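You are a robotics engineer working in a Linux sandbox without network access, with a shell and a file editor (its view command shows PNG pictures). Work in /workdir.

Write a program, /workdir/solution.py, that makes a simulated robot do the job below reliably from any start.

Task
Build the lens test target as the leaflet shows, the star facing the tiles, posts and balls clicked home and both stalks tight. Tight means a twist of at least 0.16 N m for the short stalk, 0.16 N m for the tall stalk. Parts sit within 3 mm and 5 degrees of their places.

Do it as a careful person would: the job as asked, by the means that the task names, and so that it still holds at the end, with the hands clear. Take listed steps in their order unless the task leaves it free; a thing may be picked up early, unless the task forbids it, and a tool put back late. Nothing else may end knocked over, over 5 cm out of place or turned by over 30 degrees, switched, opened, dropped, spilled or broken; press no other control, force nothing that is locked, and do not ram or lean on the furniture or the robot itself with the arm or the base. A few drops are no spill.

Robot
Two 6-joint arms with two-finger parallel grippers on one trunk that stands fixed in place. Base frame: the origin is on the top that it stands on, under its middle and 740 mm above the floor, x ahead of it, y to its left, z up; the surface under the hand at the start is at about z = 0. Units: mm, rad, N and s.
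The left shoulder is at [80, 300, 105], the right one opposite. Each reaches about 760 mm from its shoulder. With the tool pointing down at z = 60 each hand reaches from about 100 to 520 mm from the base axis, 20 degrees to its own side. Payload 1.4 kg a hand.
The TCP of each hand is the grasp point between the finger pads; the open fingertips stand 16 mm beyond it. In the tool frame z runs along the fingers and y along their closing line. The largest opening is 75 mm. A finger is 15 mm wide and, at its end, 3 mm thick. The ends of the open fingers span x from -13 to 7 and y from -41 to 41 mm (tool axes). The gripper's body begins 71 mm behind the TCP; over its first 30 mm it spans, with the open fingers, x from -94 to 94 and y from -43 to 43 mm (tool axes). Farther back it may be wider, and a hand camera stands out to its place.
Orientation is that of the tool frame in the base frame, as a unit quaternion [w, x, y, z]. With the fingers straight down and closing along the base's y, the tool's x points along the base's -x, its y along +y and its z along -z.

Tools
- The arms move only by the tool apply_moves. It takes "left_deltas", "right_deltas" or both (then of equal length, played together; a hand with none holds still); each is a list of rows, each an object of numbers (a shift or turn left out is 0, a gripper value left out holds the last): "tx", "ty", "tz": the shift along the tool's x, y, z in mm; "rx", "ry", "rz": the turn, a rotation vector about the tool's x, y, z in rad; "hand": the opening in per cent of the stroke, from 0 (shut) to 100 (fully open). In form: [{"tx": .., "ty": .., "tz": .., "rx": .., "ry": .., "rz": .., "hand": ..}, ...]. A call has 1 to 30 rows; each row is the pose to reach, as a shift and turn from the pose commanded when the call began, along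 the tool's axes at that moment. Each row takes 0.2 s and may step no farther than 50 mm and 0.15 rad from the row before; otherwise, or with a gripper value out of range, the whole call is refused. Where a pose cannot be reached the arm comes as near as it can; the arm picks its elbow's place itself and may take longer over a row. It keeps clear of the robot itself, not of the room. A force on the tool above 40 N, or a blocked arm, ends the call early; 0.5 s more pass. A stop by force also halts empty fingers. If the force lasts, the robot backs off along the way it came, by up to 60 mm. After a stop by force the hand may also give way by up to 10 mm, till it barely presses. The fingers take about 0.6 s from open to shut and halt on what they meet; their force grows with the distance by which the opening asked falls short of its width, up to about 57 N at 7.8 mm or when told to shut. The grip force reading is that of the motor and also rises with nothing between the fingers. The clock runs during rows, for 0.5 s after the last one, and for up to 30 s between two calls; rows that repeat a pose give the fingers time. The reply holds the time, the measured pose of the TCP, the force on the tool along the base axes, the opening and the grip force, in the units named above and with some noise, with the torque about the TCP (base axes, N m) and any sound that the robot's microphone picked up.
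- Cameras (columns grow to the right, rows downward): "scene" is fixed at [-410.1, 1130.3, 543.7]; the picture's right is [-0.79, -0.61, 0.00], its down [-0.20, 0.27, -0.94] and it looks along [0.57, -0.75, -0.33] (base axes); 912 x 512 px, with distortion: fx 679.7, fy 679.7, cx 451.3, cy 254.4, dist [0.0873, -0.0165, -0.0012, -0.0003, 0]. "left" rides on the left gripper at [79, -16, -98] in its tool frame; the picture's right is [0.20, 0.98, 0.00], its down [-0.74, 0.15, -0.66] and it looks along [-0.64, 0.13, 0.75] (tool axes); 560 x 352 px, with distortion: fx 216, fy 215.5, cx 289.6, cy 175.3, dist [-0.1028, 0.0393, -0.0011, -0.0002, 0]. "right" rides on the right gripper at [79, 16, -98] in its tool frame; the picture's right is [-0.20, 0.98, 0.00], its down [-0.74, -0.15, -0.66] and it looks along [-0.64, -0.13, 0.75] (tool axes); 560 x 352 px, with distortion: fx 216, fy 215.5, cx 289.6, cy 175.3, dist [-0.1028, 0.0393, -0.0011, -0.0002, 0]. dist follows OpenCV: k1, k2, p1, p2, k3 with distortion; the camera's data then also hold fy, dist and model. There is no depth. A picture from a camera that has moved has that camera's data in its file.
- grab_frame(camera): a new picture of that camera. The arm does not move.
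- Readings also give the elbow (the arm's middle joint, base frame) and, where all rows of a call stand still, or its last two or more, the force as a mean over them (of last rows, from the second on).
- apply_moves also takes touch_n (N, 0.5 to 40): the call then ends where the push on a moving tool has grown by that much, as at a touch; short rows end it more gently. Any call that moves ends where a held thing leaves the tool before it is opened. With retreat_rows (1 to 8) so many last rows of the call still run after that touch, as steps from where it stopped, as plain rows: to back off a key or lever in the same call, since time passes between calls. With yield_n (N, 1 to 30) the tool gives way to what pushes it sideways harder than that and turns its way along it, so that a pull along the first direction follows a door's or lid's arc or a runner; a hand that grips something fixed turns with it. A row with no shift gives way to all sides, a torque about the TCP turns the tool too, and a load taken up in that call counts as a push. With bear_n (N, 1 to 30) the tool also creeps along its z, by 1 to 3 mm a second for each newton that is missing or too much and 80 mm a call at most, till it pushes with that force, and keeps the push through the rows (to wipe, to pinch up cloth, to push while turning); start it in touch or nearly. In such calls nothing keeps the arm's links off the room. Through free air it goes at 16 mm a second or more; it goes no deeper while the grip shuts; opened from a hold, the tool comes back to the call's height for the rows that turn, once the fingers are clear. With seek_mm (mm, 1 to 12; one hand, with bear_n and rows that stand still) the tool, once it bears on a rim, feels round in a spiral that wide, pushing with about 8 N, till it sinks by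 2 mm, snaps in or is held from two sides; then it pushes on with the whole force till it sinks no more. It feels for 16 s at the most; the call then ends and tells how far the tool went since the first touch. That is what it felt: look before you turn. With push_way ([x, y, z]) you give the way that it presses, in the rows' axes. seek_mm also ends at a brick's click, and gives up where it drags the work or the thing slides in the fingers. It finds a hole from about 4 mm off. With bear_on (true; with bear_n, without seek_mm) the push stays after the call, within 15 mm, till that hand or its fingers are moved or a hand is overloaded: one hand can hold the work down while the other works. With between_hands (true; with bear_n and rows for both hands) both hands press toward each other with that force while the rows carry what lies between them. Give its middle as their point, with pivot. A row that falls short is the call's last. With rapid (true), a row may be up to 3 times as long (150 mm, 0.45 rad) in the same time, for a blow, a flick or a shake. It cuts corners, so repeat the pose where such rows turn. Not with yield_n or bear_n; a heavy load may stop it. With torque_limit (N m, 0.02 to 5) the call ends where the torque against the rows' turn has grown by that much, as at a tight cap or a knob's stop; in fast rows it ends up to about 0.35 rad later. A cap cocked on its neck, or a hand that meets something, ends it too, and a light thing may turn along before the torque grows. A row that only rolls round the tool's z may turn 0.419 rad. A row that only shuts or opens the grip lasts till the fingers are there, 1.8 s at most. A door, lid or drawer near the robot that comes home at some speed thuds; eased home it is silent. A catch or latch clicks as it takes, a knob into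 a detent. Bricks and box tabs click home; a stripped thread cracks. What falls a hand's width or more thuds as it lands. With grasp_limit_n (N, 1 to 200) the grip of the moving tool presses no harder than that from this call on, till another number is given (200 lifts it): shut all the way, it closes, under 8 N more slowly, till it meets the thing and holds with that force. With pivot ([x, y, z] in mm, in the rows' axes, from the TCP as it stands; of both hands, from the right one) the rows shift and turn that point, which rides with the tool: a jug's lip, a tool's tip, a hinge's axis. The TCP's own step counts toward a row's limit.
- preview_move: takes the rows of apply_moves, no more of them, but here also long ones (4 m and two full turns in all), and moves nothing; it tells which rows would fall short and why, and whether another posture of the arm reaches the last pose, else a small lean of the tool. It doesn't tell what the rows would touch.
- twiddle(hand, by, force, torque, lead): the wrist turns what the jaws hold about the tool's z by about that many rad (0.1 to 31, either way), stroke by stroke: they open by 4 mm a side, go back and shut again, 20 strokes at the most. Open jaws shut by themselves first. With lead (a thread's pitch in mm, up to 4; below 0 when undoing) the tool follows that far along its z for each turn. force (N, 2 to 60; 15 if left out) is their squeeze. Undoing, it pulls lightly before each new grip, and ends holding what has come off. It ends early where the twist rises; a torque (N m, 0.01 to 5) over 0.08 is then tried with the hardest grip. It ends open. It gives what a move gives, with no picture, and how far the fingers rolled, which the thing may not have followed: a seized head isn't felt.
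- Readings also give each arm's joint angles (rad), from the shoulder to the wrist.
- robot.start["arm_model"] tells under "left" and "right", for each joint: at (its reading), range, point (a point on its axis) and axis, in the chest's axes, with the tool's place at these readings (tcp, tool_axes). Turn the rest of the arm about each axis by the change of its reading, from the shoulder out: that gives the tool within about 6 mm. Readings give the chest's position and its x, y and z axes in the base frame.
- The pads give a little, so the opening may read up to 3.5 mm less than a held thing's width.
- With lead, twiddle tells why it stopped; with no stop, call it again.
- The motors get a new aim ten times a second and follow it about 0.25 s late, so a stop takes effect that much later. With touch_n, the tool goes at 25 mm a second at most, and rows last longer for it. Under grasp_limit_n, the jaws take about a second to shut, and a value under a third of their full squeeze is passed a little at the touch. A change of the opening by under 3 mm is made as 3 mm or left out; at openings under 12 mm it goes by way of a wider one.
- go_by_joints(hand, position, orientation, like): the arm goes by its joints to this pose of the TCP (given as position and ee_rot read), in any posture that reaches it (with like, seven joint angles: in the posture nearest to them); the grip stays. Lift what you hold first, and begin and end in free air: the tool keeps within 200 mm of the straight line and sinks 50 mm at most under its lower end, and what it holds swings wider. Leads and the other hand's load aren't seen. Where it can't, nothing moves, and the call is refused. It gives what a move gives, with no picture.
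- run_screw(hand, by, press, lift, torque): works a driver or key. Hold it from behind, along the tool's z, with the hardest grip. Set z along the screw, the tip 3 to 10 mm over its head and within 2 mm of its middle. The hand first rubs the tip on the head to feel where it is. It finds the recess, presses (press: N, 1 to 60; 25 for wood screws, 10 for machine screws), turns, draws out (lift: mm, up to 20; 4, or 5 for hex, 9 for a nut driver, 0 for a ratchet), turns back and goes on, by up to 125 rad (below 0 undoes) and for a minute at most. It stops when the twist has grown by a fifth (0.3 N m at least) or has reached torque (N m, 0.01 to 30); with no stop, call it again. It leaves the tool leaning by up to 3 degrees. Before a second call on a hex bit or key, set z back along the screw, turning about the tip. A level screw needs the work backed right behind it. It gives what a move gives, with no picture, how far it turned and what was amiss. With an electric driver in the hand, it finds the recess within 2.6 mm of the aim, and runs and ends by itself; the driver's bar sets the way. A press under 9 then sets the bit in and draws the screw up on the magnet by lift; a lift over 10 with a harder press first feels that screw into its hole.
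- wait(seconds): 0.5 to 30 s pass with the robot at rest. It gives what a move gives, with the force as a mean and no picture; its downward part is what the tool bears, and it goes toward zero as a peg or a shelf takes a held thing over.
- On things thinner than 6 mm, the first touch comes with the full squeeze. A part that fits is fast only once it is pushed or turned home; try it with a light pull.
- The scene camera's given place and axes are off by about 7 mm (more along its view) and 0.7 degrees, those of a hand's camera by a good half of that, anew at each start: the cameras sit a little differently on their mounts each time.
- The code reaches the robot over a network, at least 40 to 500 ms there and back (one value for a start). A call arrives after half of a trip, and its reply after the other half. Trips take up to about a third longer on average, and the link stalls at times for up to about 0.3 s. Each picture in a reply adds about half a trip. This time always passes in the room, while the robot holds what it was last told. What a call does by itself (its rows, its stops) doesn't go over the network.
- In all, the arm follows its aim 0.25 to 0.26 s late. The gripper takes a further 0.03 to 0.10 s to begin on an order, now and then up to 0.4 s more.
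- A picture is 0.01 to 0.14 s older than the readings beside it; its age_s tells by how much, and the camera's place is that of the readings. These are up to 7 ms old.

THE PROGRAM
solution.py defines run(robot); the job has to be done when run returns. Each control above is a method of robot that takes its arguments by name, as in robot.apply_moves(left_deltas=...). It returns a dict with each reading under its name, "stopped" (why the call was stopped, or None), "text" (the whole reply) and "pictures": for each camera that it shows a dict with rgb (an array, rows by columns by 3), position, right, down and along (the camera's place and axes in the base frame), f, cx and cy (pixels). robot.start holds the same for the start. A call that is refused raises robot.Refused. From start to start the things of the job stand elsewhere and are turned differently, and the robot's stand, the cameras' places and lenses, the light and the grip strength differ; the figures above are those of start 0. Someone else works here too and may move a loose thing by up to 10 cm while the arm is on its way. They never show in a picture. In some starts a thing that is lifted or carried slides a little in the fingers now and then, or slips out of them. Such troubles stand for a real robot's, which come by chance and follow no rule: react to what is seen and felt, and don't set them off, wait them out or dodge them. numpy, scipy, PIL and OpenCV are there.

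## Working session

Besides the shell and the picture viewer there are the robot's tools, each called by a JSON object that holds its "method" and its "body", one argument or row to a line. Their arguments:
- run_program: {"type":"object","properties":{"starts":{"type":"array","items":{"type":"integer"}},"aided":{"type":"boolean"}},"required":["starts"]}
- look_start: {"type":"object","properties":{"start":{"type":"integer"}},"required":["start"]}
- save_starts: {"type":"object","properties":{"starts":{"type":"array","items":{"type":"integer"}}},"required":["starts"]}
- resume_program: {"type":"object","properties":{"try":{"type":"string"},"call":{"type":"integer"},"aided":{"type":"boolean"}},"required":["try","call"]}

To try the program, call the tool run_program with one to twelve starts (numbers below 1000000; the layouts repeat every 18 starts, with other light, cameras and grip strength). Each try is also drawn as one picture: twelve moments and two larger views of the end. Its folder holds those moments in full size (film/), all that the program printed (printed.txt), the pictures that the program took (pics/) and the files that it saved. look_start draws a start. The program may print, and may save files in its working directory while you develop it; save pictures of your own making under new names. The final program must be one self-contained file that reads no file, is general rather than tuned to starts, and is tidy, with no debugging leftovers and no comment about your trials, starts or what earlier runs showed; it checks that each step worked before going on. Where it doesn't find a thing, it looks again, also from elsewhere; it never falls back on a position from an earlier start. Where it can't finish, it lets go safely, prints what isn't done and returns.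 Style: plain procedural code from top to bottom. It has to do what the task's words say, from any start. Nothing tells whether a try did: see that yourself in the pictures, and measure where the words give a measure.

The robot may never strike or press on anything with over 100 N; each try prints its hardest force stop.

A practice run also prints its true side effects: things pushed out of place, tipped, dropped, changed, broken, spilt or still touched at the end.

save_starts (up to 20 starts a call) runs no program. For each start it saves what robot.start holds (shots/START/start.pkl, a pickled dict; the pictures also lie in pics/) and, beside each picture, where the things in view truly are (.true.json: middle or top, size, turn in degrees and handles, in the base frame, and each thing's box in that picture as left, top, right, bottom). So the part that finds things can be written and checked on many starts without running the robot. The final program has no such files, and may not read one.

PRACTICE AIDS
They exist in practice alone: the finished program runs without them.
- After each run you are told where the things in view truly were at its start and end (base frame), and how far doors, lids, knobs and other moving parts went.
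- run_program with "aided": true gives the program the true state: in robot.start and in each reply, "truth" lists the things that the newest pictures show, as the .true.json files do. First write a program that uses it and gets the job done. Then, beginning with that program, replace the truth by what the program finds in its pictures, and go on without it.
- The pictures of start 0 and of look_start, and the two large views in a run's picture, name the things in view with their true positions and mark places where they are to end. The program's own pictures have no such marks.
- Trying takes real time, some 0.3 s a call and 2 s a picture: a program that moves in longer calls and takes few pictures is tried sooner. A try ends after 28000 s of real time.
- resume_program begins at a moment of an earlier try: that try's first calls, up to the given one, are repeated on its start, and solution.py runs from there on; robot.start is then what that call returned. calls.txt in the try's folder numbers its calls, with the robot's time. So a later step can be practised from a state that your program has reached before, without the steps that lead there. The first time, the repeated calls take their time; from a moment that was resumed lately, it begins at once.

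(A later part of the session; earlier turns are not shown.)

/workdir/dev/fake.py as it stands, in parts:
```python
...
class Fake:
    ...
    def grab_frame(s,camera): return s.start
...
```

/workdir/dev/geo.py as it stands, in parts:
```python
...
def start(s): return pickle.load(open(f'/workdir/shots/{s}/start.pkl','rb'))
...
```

View /tmp/a1.png

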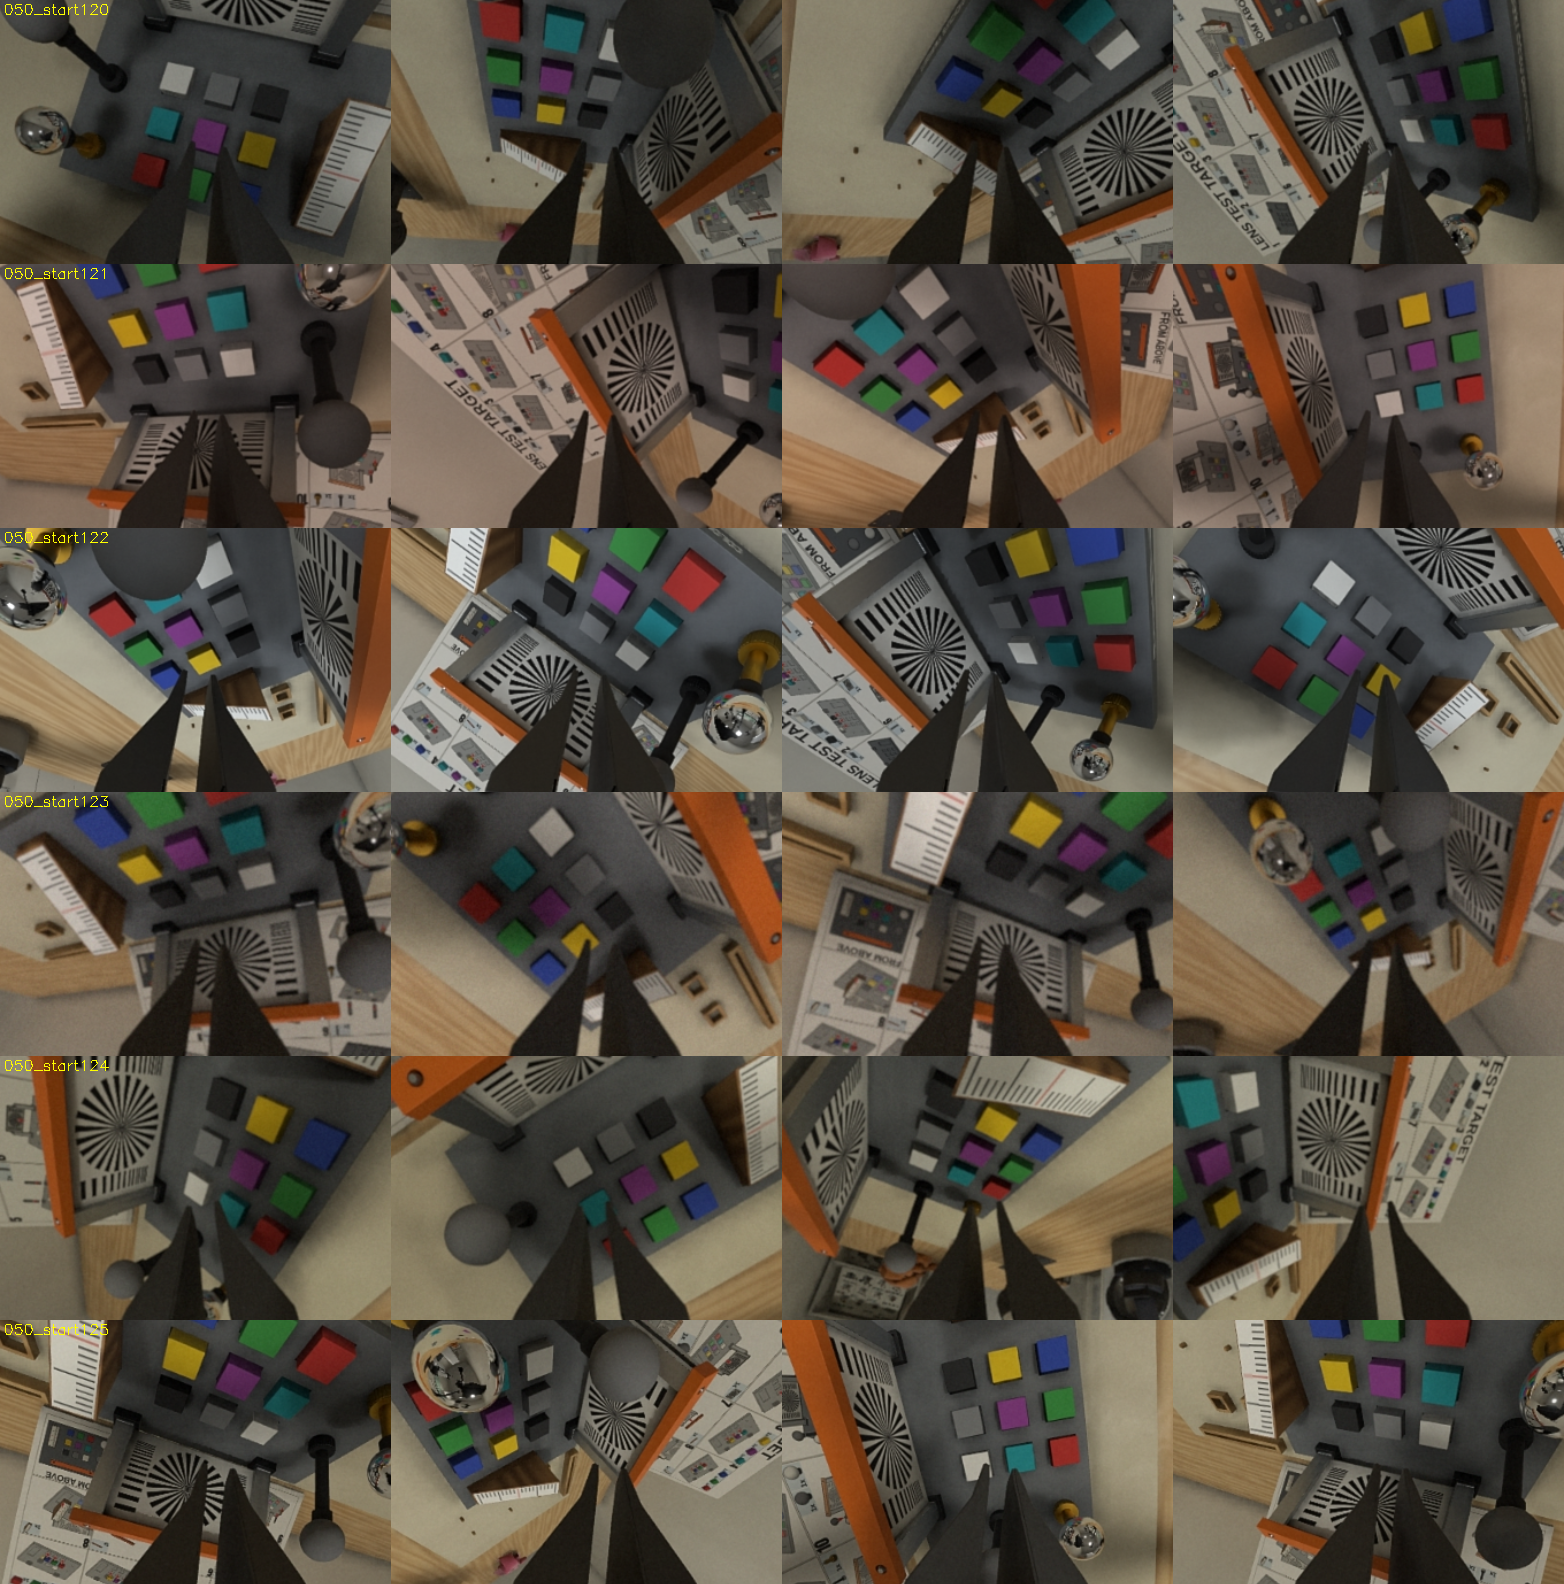

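View /tmp/a2.png

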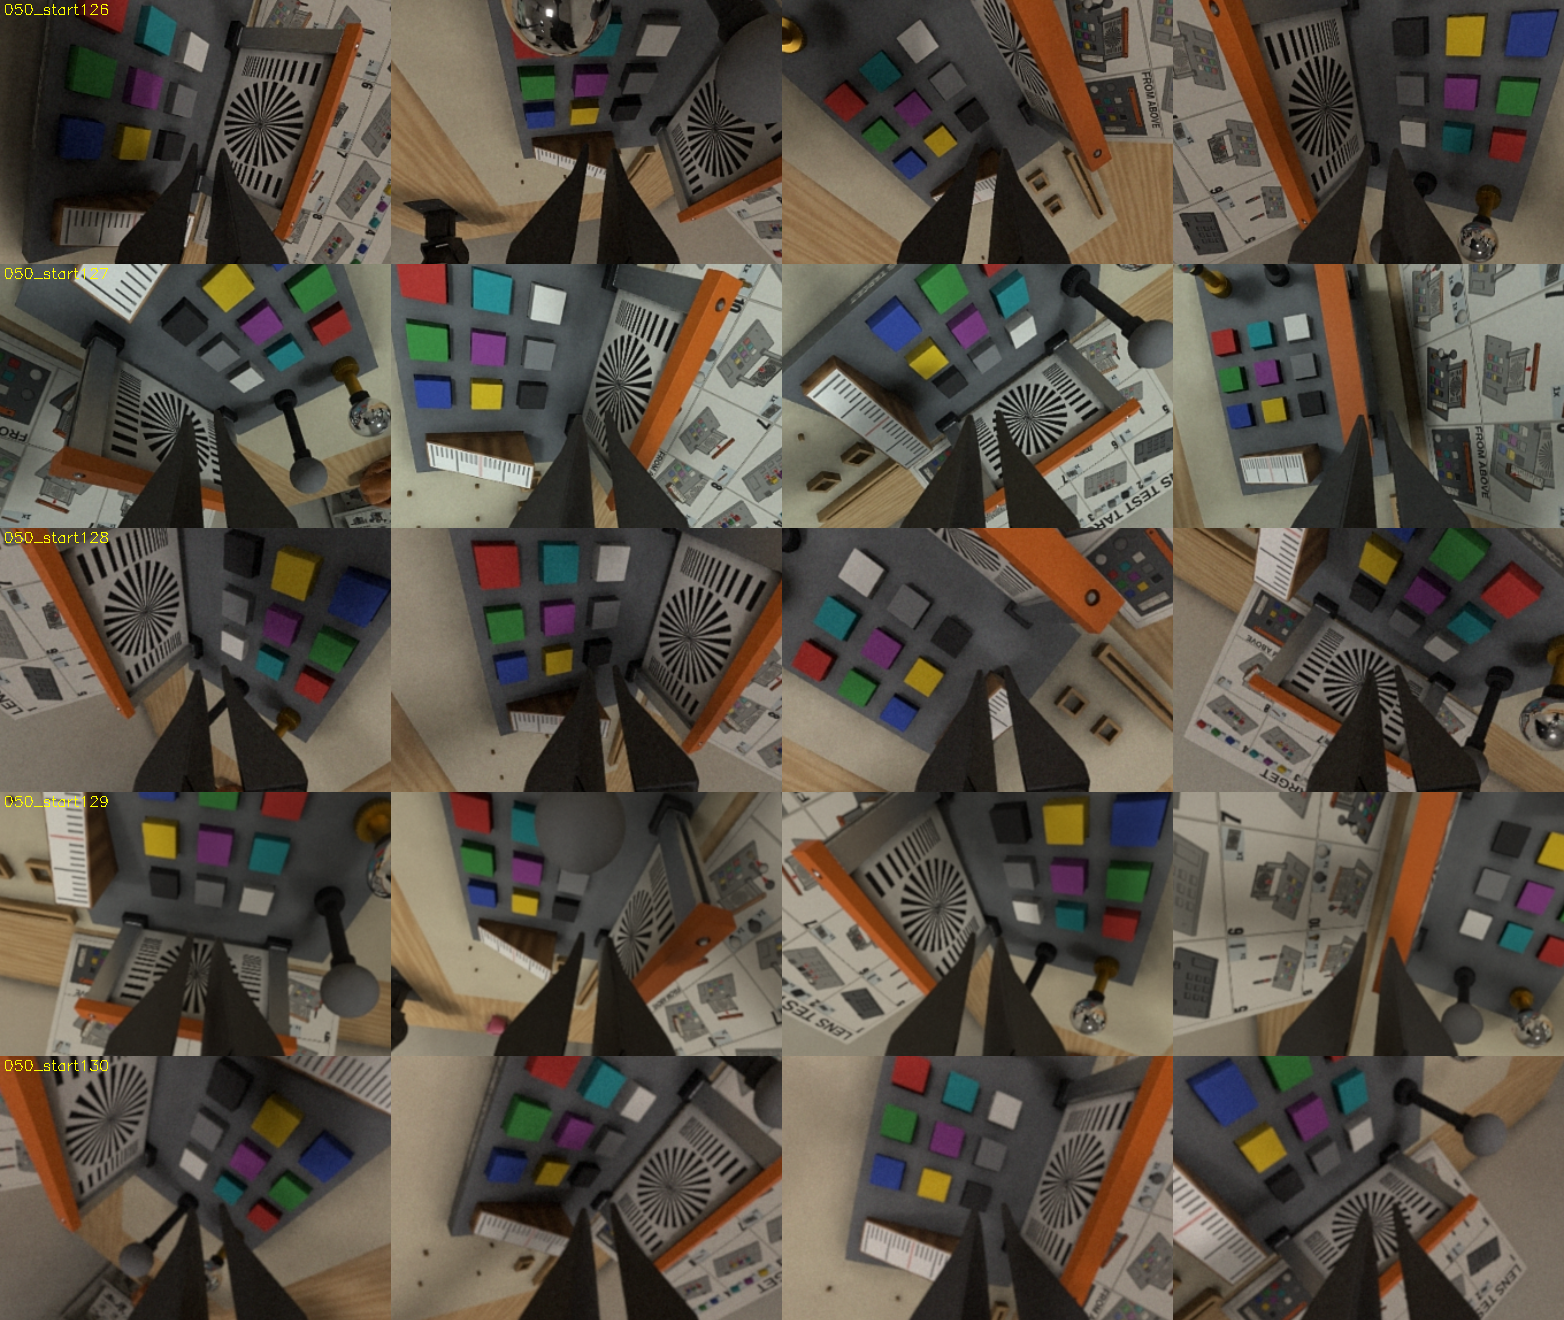

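View /workdir/runs/050_start131/film.png

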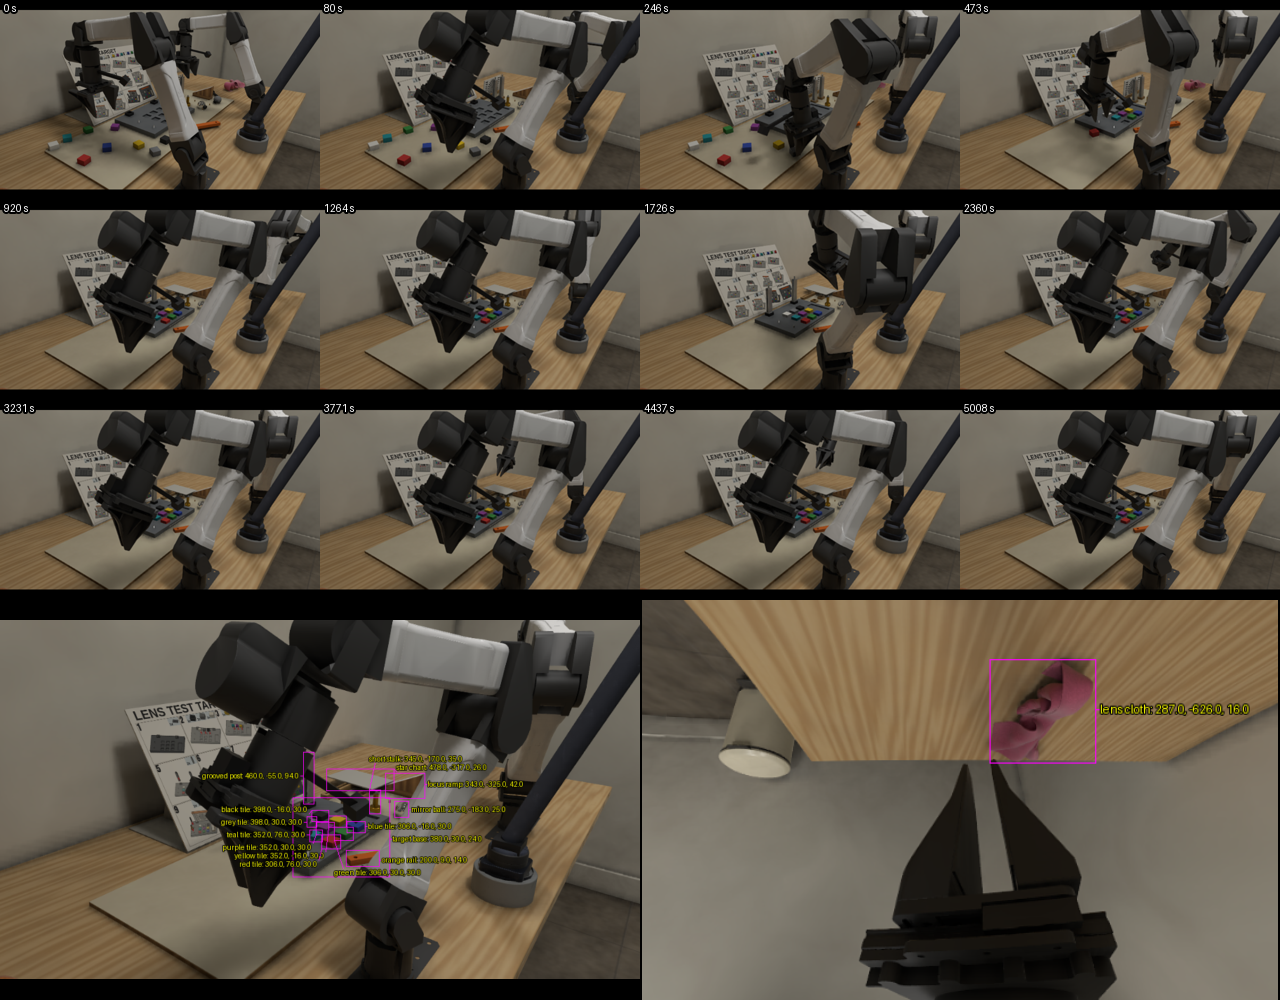

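```bash
cd /workdir/runs; for d in 0[2-5]*; do if ! grep -q DROP $d/printed.txt 2>/dev/null; then grep -H "slipped" $d/printed.txt 2>/dev/null | sed 's/printed.txt:While working on the [a-z ]*://'; fi; done; ls -d 0[2-5]* | wc -l; grep -n "" 050_start131/calls.txt | sed -n 1,3p; ls 050_start131/pics | sed -n 1,10p
```

```text
044_start102/ the rail slipped out of the fingers.
044_start102/ the rail slipped out of the fingers.
044_start105/ the ramp slipped out of the fingers.
044_start99/ the red tile slipped out of the fingers.
045_start105/ the mirror ball slipped out of the fingers.
048_start111/ the tall stalk slipped out of the fingers.
050_start131/ the red tile slipped out of the fingers.
050_start131/ the star chart slipped out of the fingers.
146
1:1 1.8 s apply_moves
2:2 3.6 s apply_moves
3:3 6.6 s apply_moves
000_left.json
000_left.png
000_right.json
000_right.png
000_scene.json
000_scene.png
006_left.json
006_left.png
009_left.json
009_left.png
```

```bash
cd /workdir/runs/050_start131; awk '{print $1,$2,$4}' calls.txt | sed -n 300,420p | tr '\n' ';'; echo; ls pics | grep -v json | awk -F_ '$1>60 && $1<140' | tr '\n' ' '
```

```text
300 498.7 apply_moves;301 498.9 grab_frame;302 502.9 apply_moves;303 506.0 apply_moves;304 509.3 apply_moves;305 509.5 grab_frame;306 510.7 apply_moves;307 512.4 apply_moves;308 513.3 apply_moves;309 514.4 apply_moves;310 515.6 apply_moves;311 515.8 grab_frame;312 521.0 apply_moves;313 526.1 apply_moves;314 529.7 apply_moves;315 529.9 grab_frame;316 530.1 grab_frame;317 531.6 apply_moves;318 532.4 apply_moves;319 533.3 apply_moves;320 534.1 apply_moves;321 535.6 apply_moves;322 536.7 apply_moves;323 538.1 apply_moves;324 539.5 apply_moves;325 541.0 apply_moves;326 542.7 apply_moves;327 544.0 apply_moves;328 545.3 apply_moves;329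 549.5 apply_moves;330 553.1 apply_moves;331 554.0 apply_moves;332 556.8 apply_moves;333 556.9 grab_frame;334 558.1 apply_moves;335 559.0 apply_moves;336 560.6 apply_moves;337 561.4 apply_moves;338 562.7 apply_moves;339 563.9 apply_moves;340 564.1 grab_frame;341 569.1 apply_moves;342 575.4 apply_moves;343 575.5 grab_frame;344 575.8 grab_frame;345 577.3 apply_moves;346 578.4 apply_moves;347 579.2 apply_moves;348 580.4 apply_moves;349 581.6 apply_moves;350 582.7 apply_moves;351 584.1 apply_moves;352 585.6 apply_moves;353 587.0 apply_moves;354 589.1 apply_moves;355 590.4 apply_moves;356 591.7 apply_moves;357 598.6 apply_moves;358 599.5 apply_moves;359 605.1 apply_moves;360 605.2 grab_frame;361 606.5 apply_moves;362 607.3 apply_moves;363 609.0 apply_moves;364 610.0 apply_moves;365 611.3 apply_moves;366 611.4 grab_frame;367 614.1 apply_moves;368 618.3 apply_moves;369 622.0 apply_moves;370 622.1 grab_frame;371 625.6 apply_moves;372 629.1 apply_moves;373 629.3 grab_frame;374 633.0 apply_moves;375 633.2 grab_frame;376 637.0 apply_moves;377 637.1 grab_frame;378 642.0 apply_moves;379 645.2 apply_moves;380 645.4 grab_frame;381 648.7 apply_moves;382 652.1 apply_moves;383 652.2 grab_frame;384 655.4 apply_moves;385 655.5 grab_frame;386 658.4 apply_moves;387 658.6 grab_frame;388 663.4 apply_moves;389 666.9 apply_moves;390 667.0 grab_frame;391 670.4 apply_moves;392 670.5 grab_frame;393 672.7 apply_moves;394 672.8 grab_frame;395 675.0 apply_moves;396 675.1 grab_frame;397 678.3 apply_moves;398 678.5 grab_frame;399 681.4 apply_moves;400 681.6 grab_frame;401 683.9 apply_moves;402 684.1 grab_frame;403 688.1 apply_moves;404 691.7 apply_moves;405 691.9 grab_frame;406 695.4 apply_moves;407 698.9 apply_moves;408 699.0 grab_frame;409 702.4 apply_moves;410 702.5 grab_frame;411 706.1 apply_moves;412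 709.4 apply_moves;413 713.1 apply_moves;414 713.2 grab_frame;415 716.9 apply_moves;416 717.0 grab_frame;417 719.6 apply_moves;418 719.8 grab_frame;419 722.5 apply_moves;420 722.7 grab_frame;
062_right.png 068_right.png 070_right.png 073_right.png 075_right.png 079_right.png 082_right.png 089_left.png 091_left.png 095_left.png 097_left.png 101_left.png 103_left.png 106_left.png 113_left.png 115_left.png 126_left.png 128_left.png 134_left.png 136_left.png 
```

```bash
cd /workdir/runs/050_start131/pics; python3 - <<'EOF'
import cv2,numpy as np,glob
fs=[sorted(glob.glob(f'{n}_*.png'))[0] for n in (360,366,370,373,375,377,380,383,385,387,390,392)]
ims=[]
for f in fs:
    im=cv2.imread(f);cv2.putText(im,f,(3,14),0,0.5,(0,255,255),1);ims.append(im)
cv2.imwrite('/tmp/a.png',np.vstack([np.hstack(ims[i:i+3]) for i in range(0,12,3)]))
EOF
```

```text
Traceback (most recent call last):
  File "<stdin>", line 2, in <module>
IndexError: list index out of range
```

View /tmp/a.png

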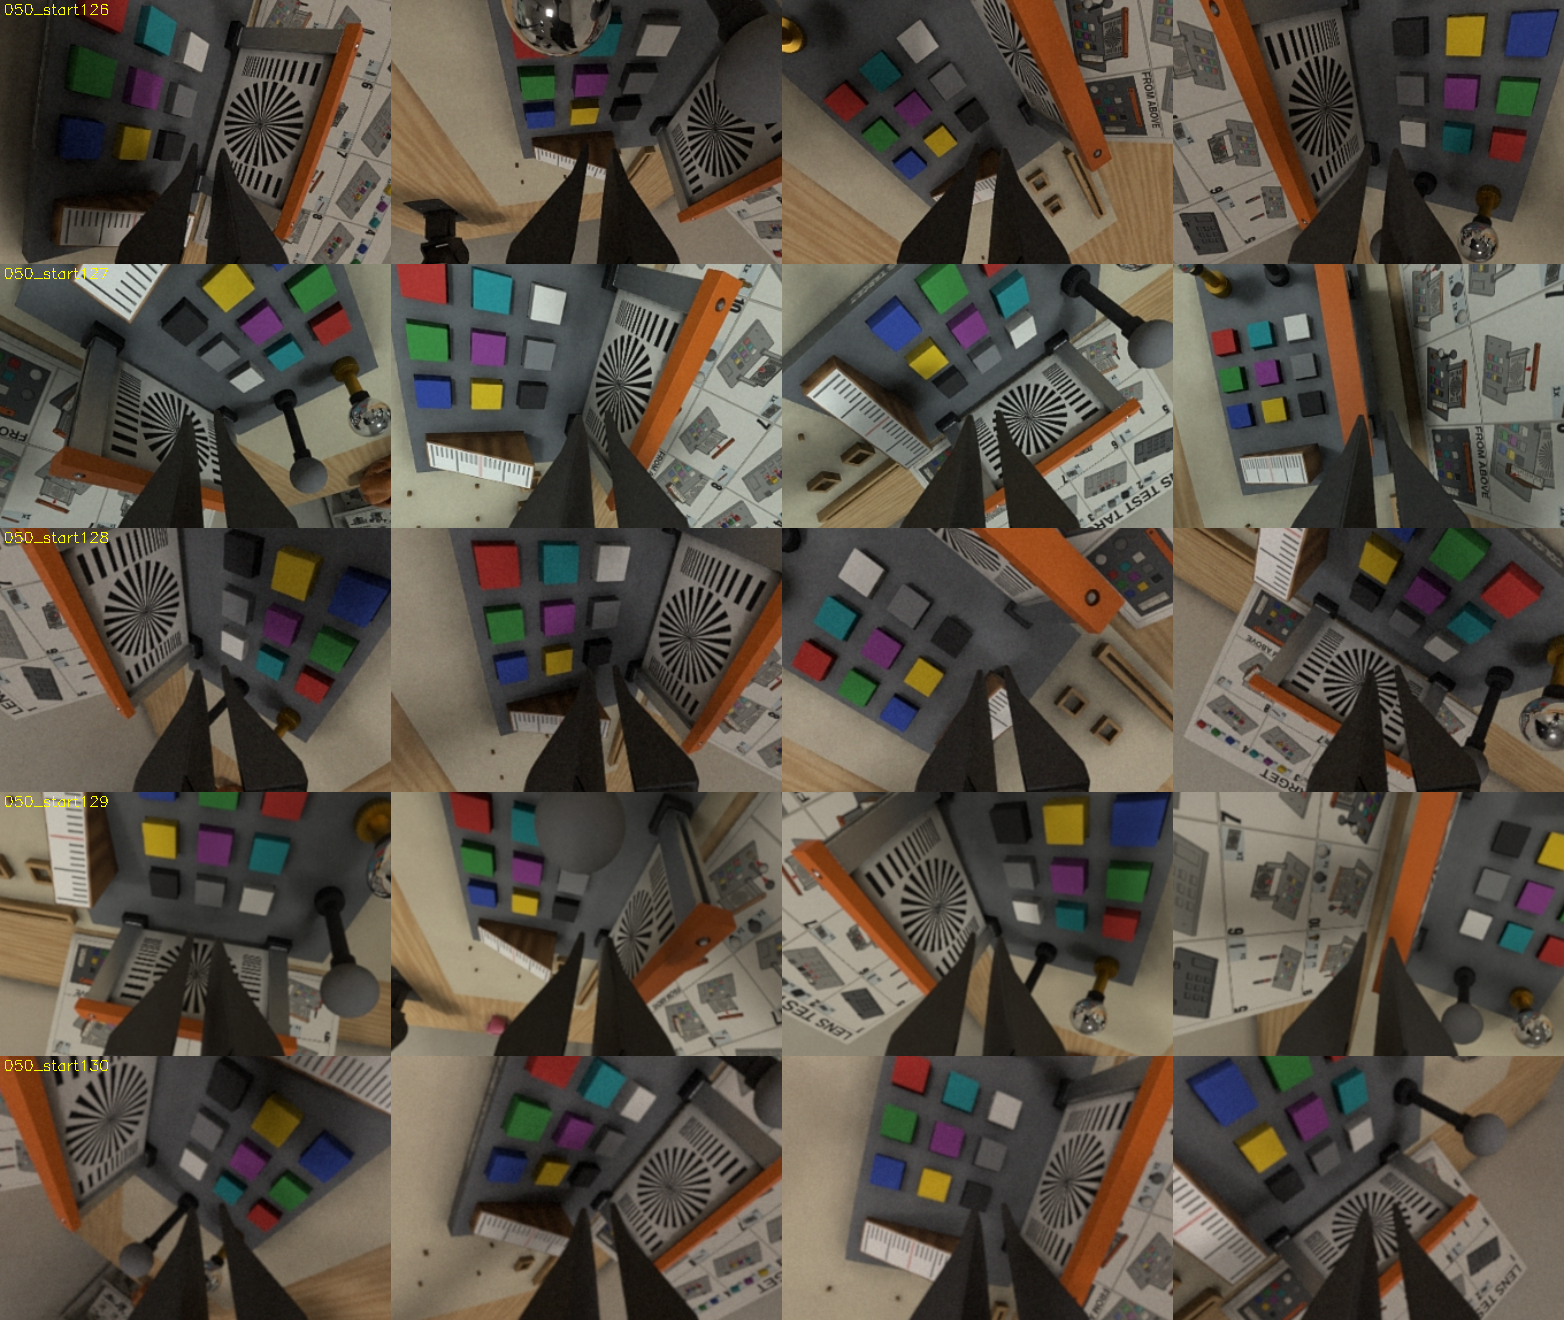

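```bash
cd /workdir/runs/050_start131/pics; python3 - <<'EOF'
import cv2,numpy as np,glob
fs=sorted([f for f in glob.glob('*.png') if 355<=int(f.split('_')[0])<=400],key=lambda f:int(f.split('_')[0]))[:12]
print(fs)
ims=[]
for f in fs:
    im=cv2.imread(f);cv2.putText(im,f,(3,14),0,0.5,(0,255,255),1);ims.append(im)
cv2.imwrite('/tmp/a.png',np.vstack([np.hstack(ims[i:i+3]) for i in range(0,12,3)]))
EOF
```

```text
['372_right.png', '379_right.png', '382_right.png', '383_left.png', '400_right.png']Traceback (most recent call last):
  File "<stdin>", line 7, in <module>
    return _nx.concatenate(arrs, 1, dtype=dtype, casting=casting)
           ~~~~~~~~~~~~~~~^^^^^^^^^^^^^^^^^^^^^^^^^^^^^^^^^^^^^^^
ValueError: need at least one array to concatenate
```

View /tmp/a.png

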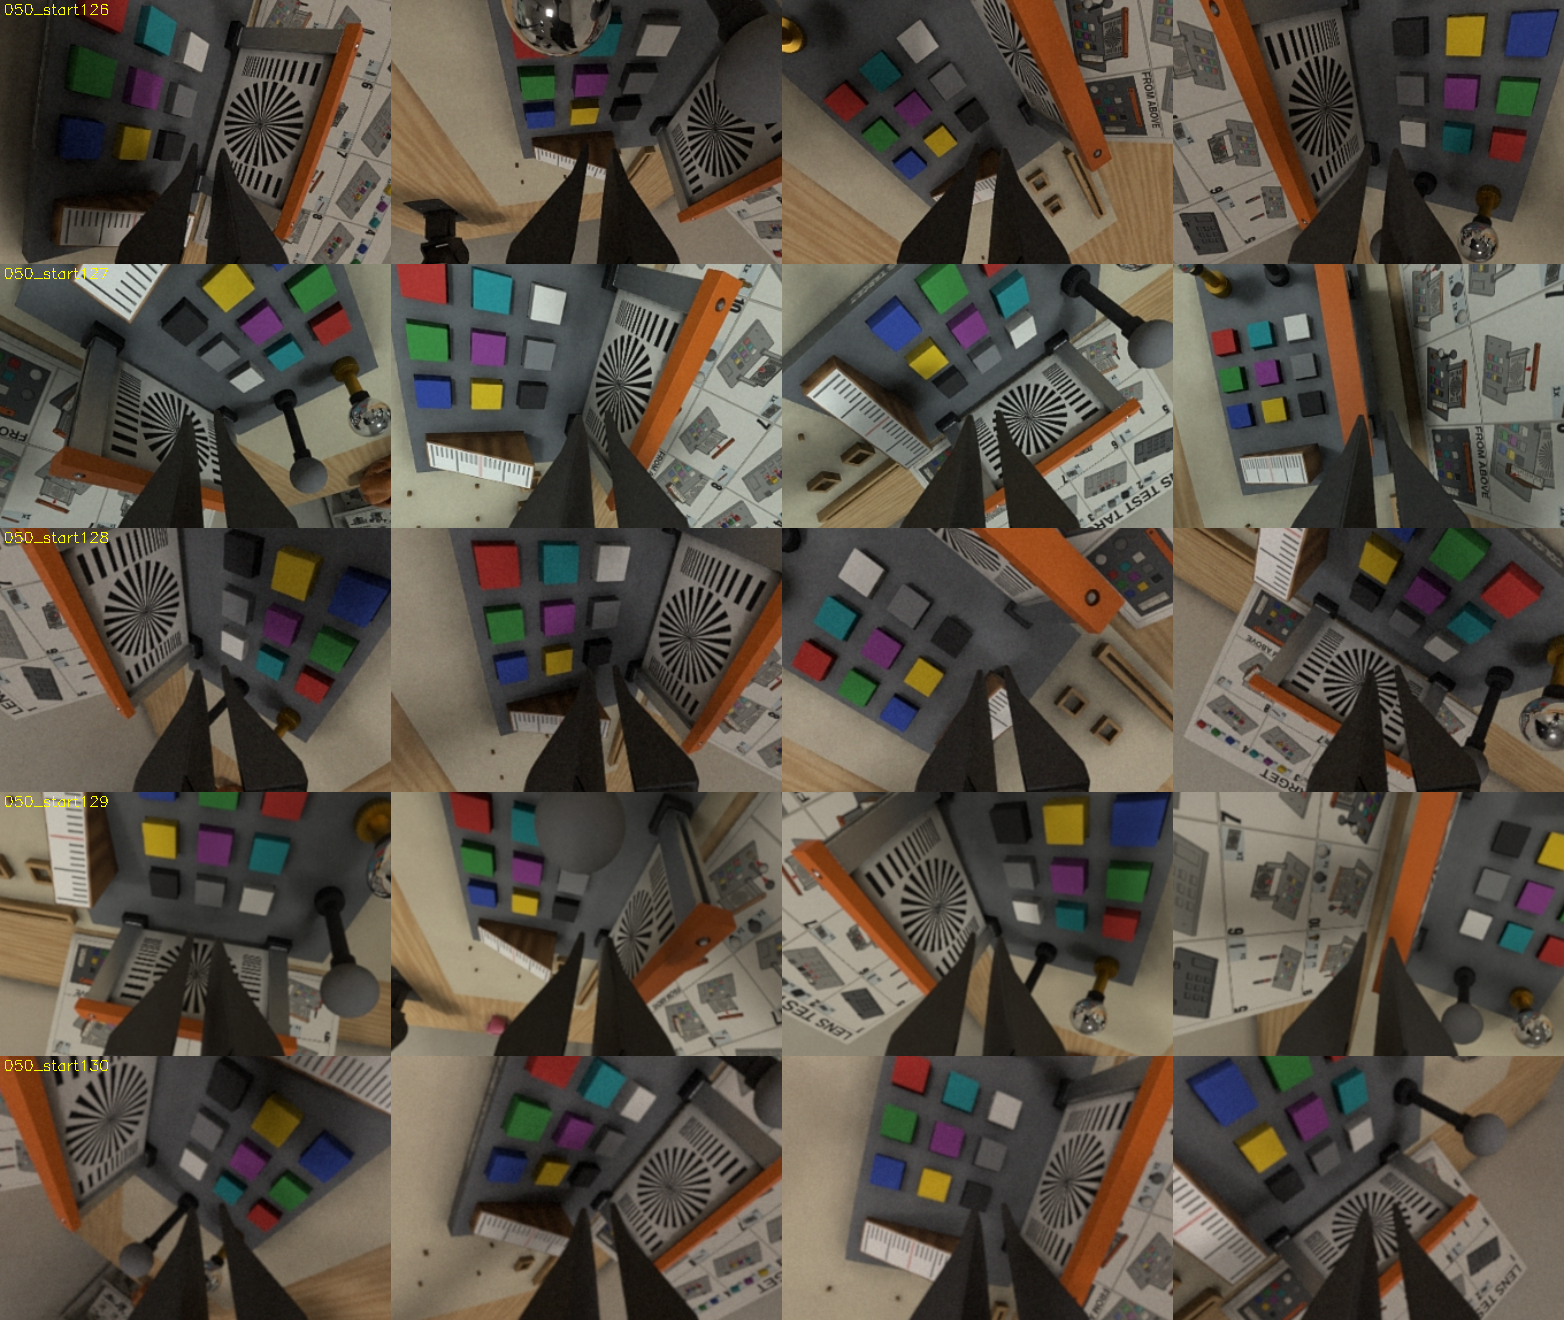

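```bash
cd /workdir/runs/050_start131; python3 - <<'EOF'
import cv2,numpy as np,glob
grabs=[int(l.split()[0]) for l in open('calls.txt') if 'grab_frame' in l]
fs=sorted([f for f in glob.glob('pics/*.png') if int(f.split('/')[1].split('_')[0])>0],key=lambda f:int(f.split('/')[1].split('_')[0]))
print(len(grabs),len(fs))
k=grabs.index(360)
ims=[]
for c,f in list(zip(grabs,fs))[k:k+12]:
    im=cv2.imread(f);cv2.putText(im,f'{c} {f}',(3,14),0,0.5,(0,255,255),1);ims.append(im)
cv2.imwrite('/tmp/b.png',np.vstack([np.hstack(ims[i:i+3]) for i in range(0,12,3)]))
EOF
ls -la /tmp/b.png
```

```text
872 872
-rw-r--r-- 1 agent agent 3034921 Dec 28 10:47 /tmp/b.png
```

View /tmp/b.png

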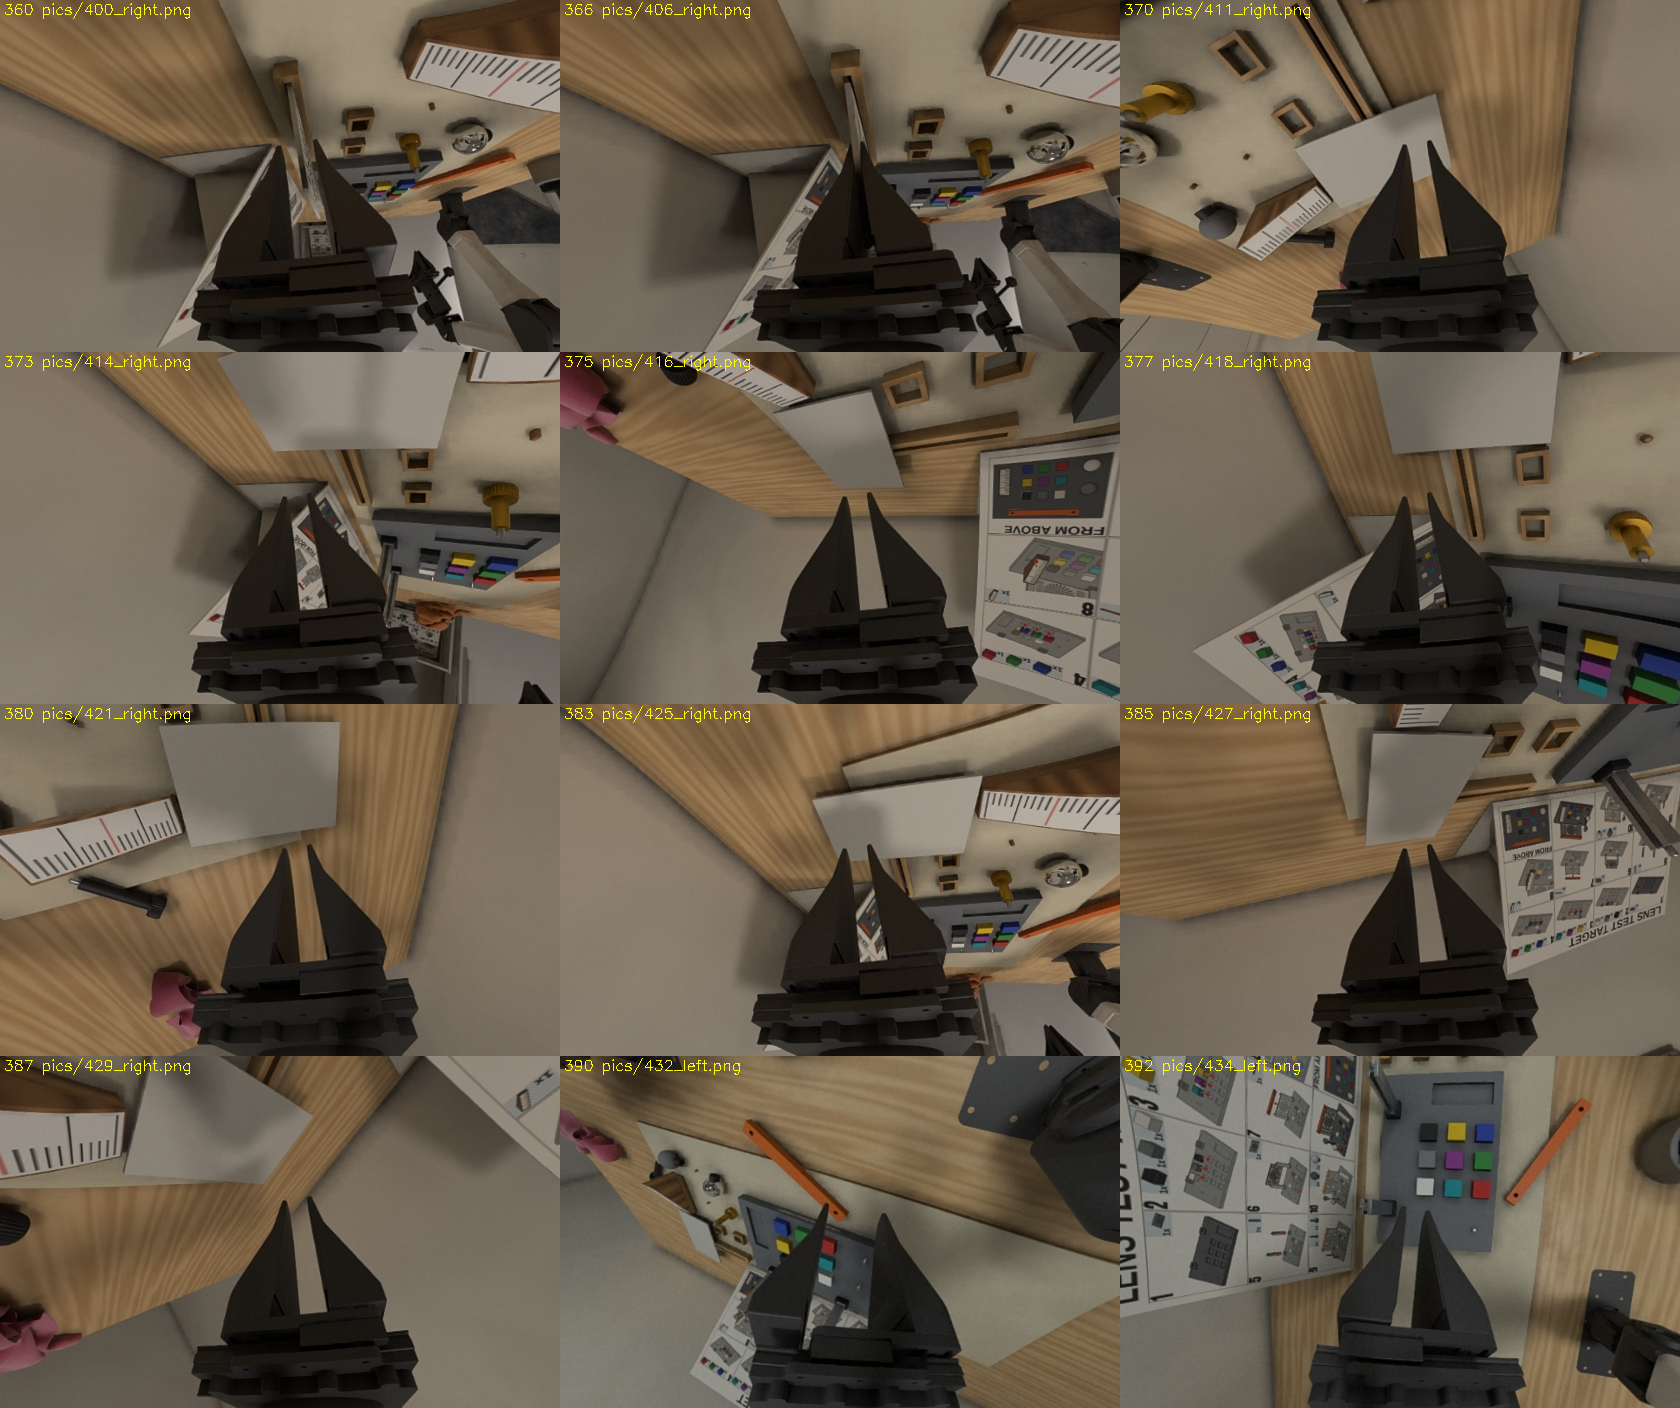

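```bash
cd /workdir; cat > solution.py <<'EOF'
def run(robot):
    print(robot.start["text"][:1500])
    robot.grab_frame(camera="right")
    robot.grab_frame(camera="scene")
EOF
cd runs; for d in 04[0-8]*; do grep -h -B3 "SLID" $d/trace.txt 2>/dev/null | grep "in hand" | sed "s/^/$d /" | cut -c1-170; done | awk '{print}' | sed 's/in hand.*free/free/' | head -70
```

```text
040_start72 257 free 0.91 [0.2 0.2 2.0 -2.0 2.1 -0.1] <v55>
040_start72 758 free 0.77 [0.9 0.5 0.3 -0.8 0.1 -0.6] <v175>
040_start75 767 free 0.84 [-1.5 2.5 0.9 4.7 2.6 -1.1] <v180>
040_start77 153 free 0.96 [-0.0 -0.9 -0.1 0.6 -0.1 0.0] <v22>
040_start77 155 free 0.97 [0.3 0.1 0.2 -0.3 -3.2 0.2] <v24>
040_start77 419 free 0.76 [-0.4 -2.1 -3.1 -3.7 0.7 0.1] <v107>
040_start78 460 free 0.69 [0.4 3.2 -21.7 -1.6 0.2 0.3] <v123>
040_start79 292 free 0.67 [3.9 1.3 2.5 0.9 -4.4 -0.4] <v62>
040_start79 687 free 0.69 [0.2 -3.0 0.8 -3.0 -0.3 -2.2] <v141>
040_start79 691 free 0.75 [4.0 4.8 1.2 10.7 -8.9 0.8] <v144>
040_start79 699 free 0.72 [-0.5 5.3 1.4 11.7 0.9 -1.8] <v148>
040_start79 1459 free 0.38 [-14.2 -8.8 6.3 -17.6 31.1 -0.5] <v190>
040_start79 1464 free 0.68 [1.9 -5.6 -13.0 -24.1 -12.9 4.0] <v192>
040_start80 152 free 0.39 [-2.3 0.0 -6.0 -1.7 3.5 0.4] <v20>
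040_start80 154 free 0.86 [-0.5 -0.2 5.5 -0.1 -10.5 -0.4] <v21>
040_start80 289 free 0.77 [0.1 -0.3 -0.1 -0.5 -2.2 -0.4] <v62>
040_start80 853 free 0.75 [-2.0 1.1 0.8 2.3 4.5 -1.8] <v210>
040_start81 163 free 0.92 [1.4 0.2 0.7 -0.8 1.5 0.6] <v23>
040_start82 152 free 0.96 [-0.9 -1.4 1.0 -3.4 0.8 -1.0] <v20>
040_start82 278 free 0.65 [3.6 1.4 -0.1 1.4 -3.7 1.0] <v56>
040_start82 412 free 0.77 [-1.0 0.6 0.4 -0.2 0.1 0.2] <v95>
040_start82 482 free 0.79 [-0.7 -2.7 6.5 11.7 -1.8 0.2] <v124>
040_start83 275 free 0.82 [0.2 0.2 3.7 -0.9 3.3 -0.2] <v55>
040_start83 361 free 0.68 [8.3 0.6 0.5 0.0 -1.4 1.3] <v76>
040_start83 366 free 0.67 [-6.6 -1.6 -0.1 -0.7 2.4 0.3] <v79>
040_start83 510 free 0.64 [-0.6 0.6 0.6 0.7 0.3 0.4] <v137>
040_start83 639 free 0.63 [-0.6 1.2 -10.4 -0.8 -0.6 0.0] <v163>
042_start74 151 free 0.90 [-0.1 0.8 -1.0 -1.6 -0.6 0.1] <v20>
042_start74 153 free 0.93 [-0.1 0.2 0.6 -0.2 -3.0 0.4] <v22>
042_start74 315 free 0.67 [-1.2 0.0 0.9 0.5 3.9 -0.8] <v70>
042_start79 761 free 0.78 [-3.9 -3.8 -0.0 -8.1 8.2 -0.0] <v174>
042_start82 163 free 0.92 [-0.1 0.6 1.2 -3.5 -0.4 0.0] <v25>
042_start82 484 free 0.59 [0.2 -3.0 -4.6 -0.4 -0.0 -0.7] <v123>
042_start82 487 free 0.71 [-6.7 0.2 -2.7 -0.0 9.3 -0.1] <v124>
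042_start82 789 free 0.62 [-4.4 0.6 -0.1 2.3 9.5 -0.1] <v156>
043_start84 306 free 0.63 [-1.0 0.4 2.0 0.4 1.9 -0.1] <v72>
043_start84 478 free 0.90 [-0.3 0.1 1.0 0.3 11.3 -0.1] <v143>
043_start85 395 free 0.62 [2.8 -1.3 0.9 0.3 -1.4 -0.2] <v92>
043_start85 451 free 0.79 [2.0 -2.1 0.4 -4.9 -4.0 -0.8] <v117>
043_start87 142 free 0.90 [-1.0 -0.8 0.9 -2.9 2.0 -0.9] <v15>
043_start87 161 free 0.77 [-1.2 -1.1 1.4 -2.5 1.0 0.4] <v21>
043_start87 764 free 0.71 [1.2 0.4 -0.1 0.4 0.3 0.1] <v157>
043_start87 772 free 0.73 [-4.3 -0.8 0.5 -1.7 9.6 -0.0] <v161>
043_start88 795 free 0.71 [-0.8 0.7 0.0 2.0 2.0 0.0] <v190>
043_start89 805 free 0.71 [-1.0 1.5 -0.6 2.8 2.0 -0.1] <v172>
043_start91 113 free 0.68 [5.5 -0.2 5.0 -2.6 -23.2 0.1] <v4>
043_start91 129 free 0.78 [0.7 -0.8 5.6 -8.8 6.7 1.6] <v8>
043_start91 144 free 0.84 [-0.4 0.2 4.7 12.3 -8.1 0.8] <v11>
043_start91 158 free 0.59 [-0.3 0.6 3.1 1.7 -3.7 0.5] <v14>
043_start91 160 free 0.82 [-1.3 0.8 1.6 5.5 5.1 0.6] <v15>
043_start91 322 free 0.88 [-0.2 0.2 0.6 0.2 -0.2 0.1] <v65>
043_start91 324 free 0.92 [0.5 -0.1 -0.1 -0.2 -3.2 -0.2] <v67>
043_start91 393 free 0.67 [0.9 3.9 -0.1 1.9 -0.3 -0.2] <v90>
043_start92 292 free 0.68 [3.4 -0.5 0.1 -0.4 -2.8 -0.2] <v64>
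043_start92 733 free 0.77 [-2.2 1.3 -0.6 -0.1 -0.0 0.4] <v165>
043_start93 141 free 0.93 [0.9 -0.5 0.3 0.8 2.2 -0.1] <v19>
043_start94 133 free 0.95 [-0.1 -0.5 0.4 -3.2 0.7 0.4] <v16>
043_start95 232 free 0.90 [0.6 2.5 0.8 -2.1 0.7 -0.3] <v44>
045_start105 155 free 0.75 [7.3 -4.7 -5.9 -7.6 -13.4 -2.0] <v20>
045_start105 722 free 0.83 [0.2 -0.3 0.1 -1.0 -2.1 -0.6] <v152>
045_start105 725 free 0.89 [8.4 -1.4 -8.4 -12.1 -15.0 11.2] <v153>
045_start99 429 free 0.86 [0.1 1.0 -2.9 3.6 -0.7 -0.1] <v105>
046_start84 386 free 0.59 [-4.2 -1.7 13.0 -2.4 7.2 1.1] <v65>
046_start84 389 free 0.71 [-12.3 -7.4 0.8 -7.7 11.6 -0.6] <v66>
046_start84 487 free 0.77 [6.7 4.9 -12.1 1.6 -0.9 0.8] <v69>
046_start84 586 free 0.86 [-0.6 2.3 3.0 -7.3 4.7 -0.4] <v73>
046_start84 588 free 0.93 [-5.9 -3.3 -2.6 -0.0 -0.5 -0.3] <v74>
046_start84 797 free 0.86 [-0.9 -1.8 -1.2 -0.2 0.3 0.2] <v132>
046_start84 1139 free 0.77 [-2.8 -1.5 0.2 -3.4 6.6 -0.1] <v182>
046_start84 1298 free 0.99 [-1.3 0.3 -0.9 2.3 0.5 -1.4] <v207>
```

{"method": "resume_program", "body": {
  "try": "050_start131",
  "call": 365
}}

```text
start 131: the program ran to its end; ended at 612 s after 2 calls; force stops 0; side effects: tgt chart is still touched; picture: runs/051_start131/film.png
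truly, at the start (base frame, mm): target base middle [380.0, 30.0, 24.0], turned -90.0 degrees; white tile middle [505.0, 424.0, 17.0], turned -108.0 degrees; grey tile middle [223.0, 254.0, 17.0], turned -27.0 degrees; black tile middle [238.0, 174.0, 17.0], turned 178.0 degrees; teal tile middle [513.0, 369.0, 17.0], turned 149.0 degrees; purple tile middle [443.0, 213.0, 17.0], turned -59.0 degrees; yellow tile middle [290.0, 255.0, 17.0], turned 170.0 degrees; red tile middle [363.0, 416.0, 17.0], turned 8.0 degrees; green tile middle [506.0, 288.0, 17.0], turned -105.0 degrees; blue tile middle [361.0, 329.0, 17.0], turned -133.0 degrees; star chart middle [482.0, -240.0, 59.0], turned -90.0 degrees; orange rail middle [200.0, 9.0, 14.0], turned -123.0 degrees; focus ramp middle [343.0, -325.0, 42.0], turned 88.0 degrees; grooved post middle [420.0, -170.0, 74.0], turned -90.0 degrees; grooved post middle [420.0, -235.0, 74.0], turned -90.0 degrees; short stalk middle [345.0, -170.0, 35.0], turned -90.0 degrees
truly, at the end (base frame, mm): target base middle [380.0, 30.0, 24.0], turned -90.0 degrees; white tile middle [398.0, 76.0, 30.0], turned -180.0 degrees; grey tile middle [398.0, 30.0, 30.0], turned 0.0 degrees; black tile middle [398.0, -16.0, 30.0], turned -180.0 degrees; teal tile middle [352.0, 76.0, 30.0], turned 90.0 degrees; purple tile middle [352.0, 30.0, 30.0], turned -90.0 degrees; yellow tile middle [352.0, -16.0, 30.0], turned -90.0 degrees; red tile middle [306.0, 76.0, 30.0], turned 90.0 degrees; green tile middle [306.0, 30.0, 30.0], turned -180.0 degrees; blue tile middle [306.0, -16.0, 30.0], turned -90.0 degrees; star chart middle [479.0, -240.0, 76.0], turned -91.0 degrees; orange rail middle [200.0, 9.0, 14.0], turned -122.0 degrees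; focus ramp middle [343.0, -325.0, 42.0], turned 88.0 degrees; grooved post middle [460.0, -55.0, 94.0], turned -90.0 degrees; short stalk middle [345.0, -170.0, 35.0], turned -90.0 degrees; mirror ball middle [275.0, -183.0, 25.0], turned 77.0 degrees
clock: 611.3
left_position: [130.4, 478.5, 194.2]
left_ee_rot: [0.224, -0.54, 0.797, 0.15]
left_force: [-0.1, 0.2, 0.2]
left_moment: [0.03, -0.02, -0.01]
left_width: 12.8
left_grip_force: 0.2
left_joint angles: [-1.203, -0.593, 0.0, 2.004, 1.185, 1.562, -0.009]
left_elbow: [14.0, 181.1, 324.2]
right_position: [478.2, -311.8, 86.0]
right_ee_rot: [-0.224, 0.688, -0.677, -0.137]
right_force: [-0.7, 1.0, -1.7]
right_moment: [-0.07, -0.05, -0.03]
right_width: 3.2
right_grip_force: 56.9
right_joint angles: [-0.14, 0.494, 0.0, 1.367, 1.227, 1.042, -1.712]
right_elbow: [203.9, -320.0, 336.9]
right joints allow a turn about the tool's z of: [3.84, -0.175]
chest position: [-0.1, 0.1, 105.0]
chest axes: [[1.0, 0.0, 0.0], [0.0, 1.0, 0.0], [0.0, 0.0, 1.0]]
```

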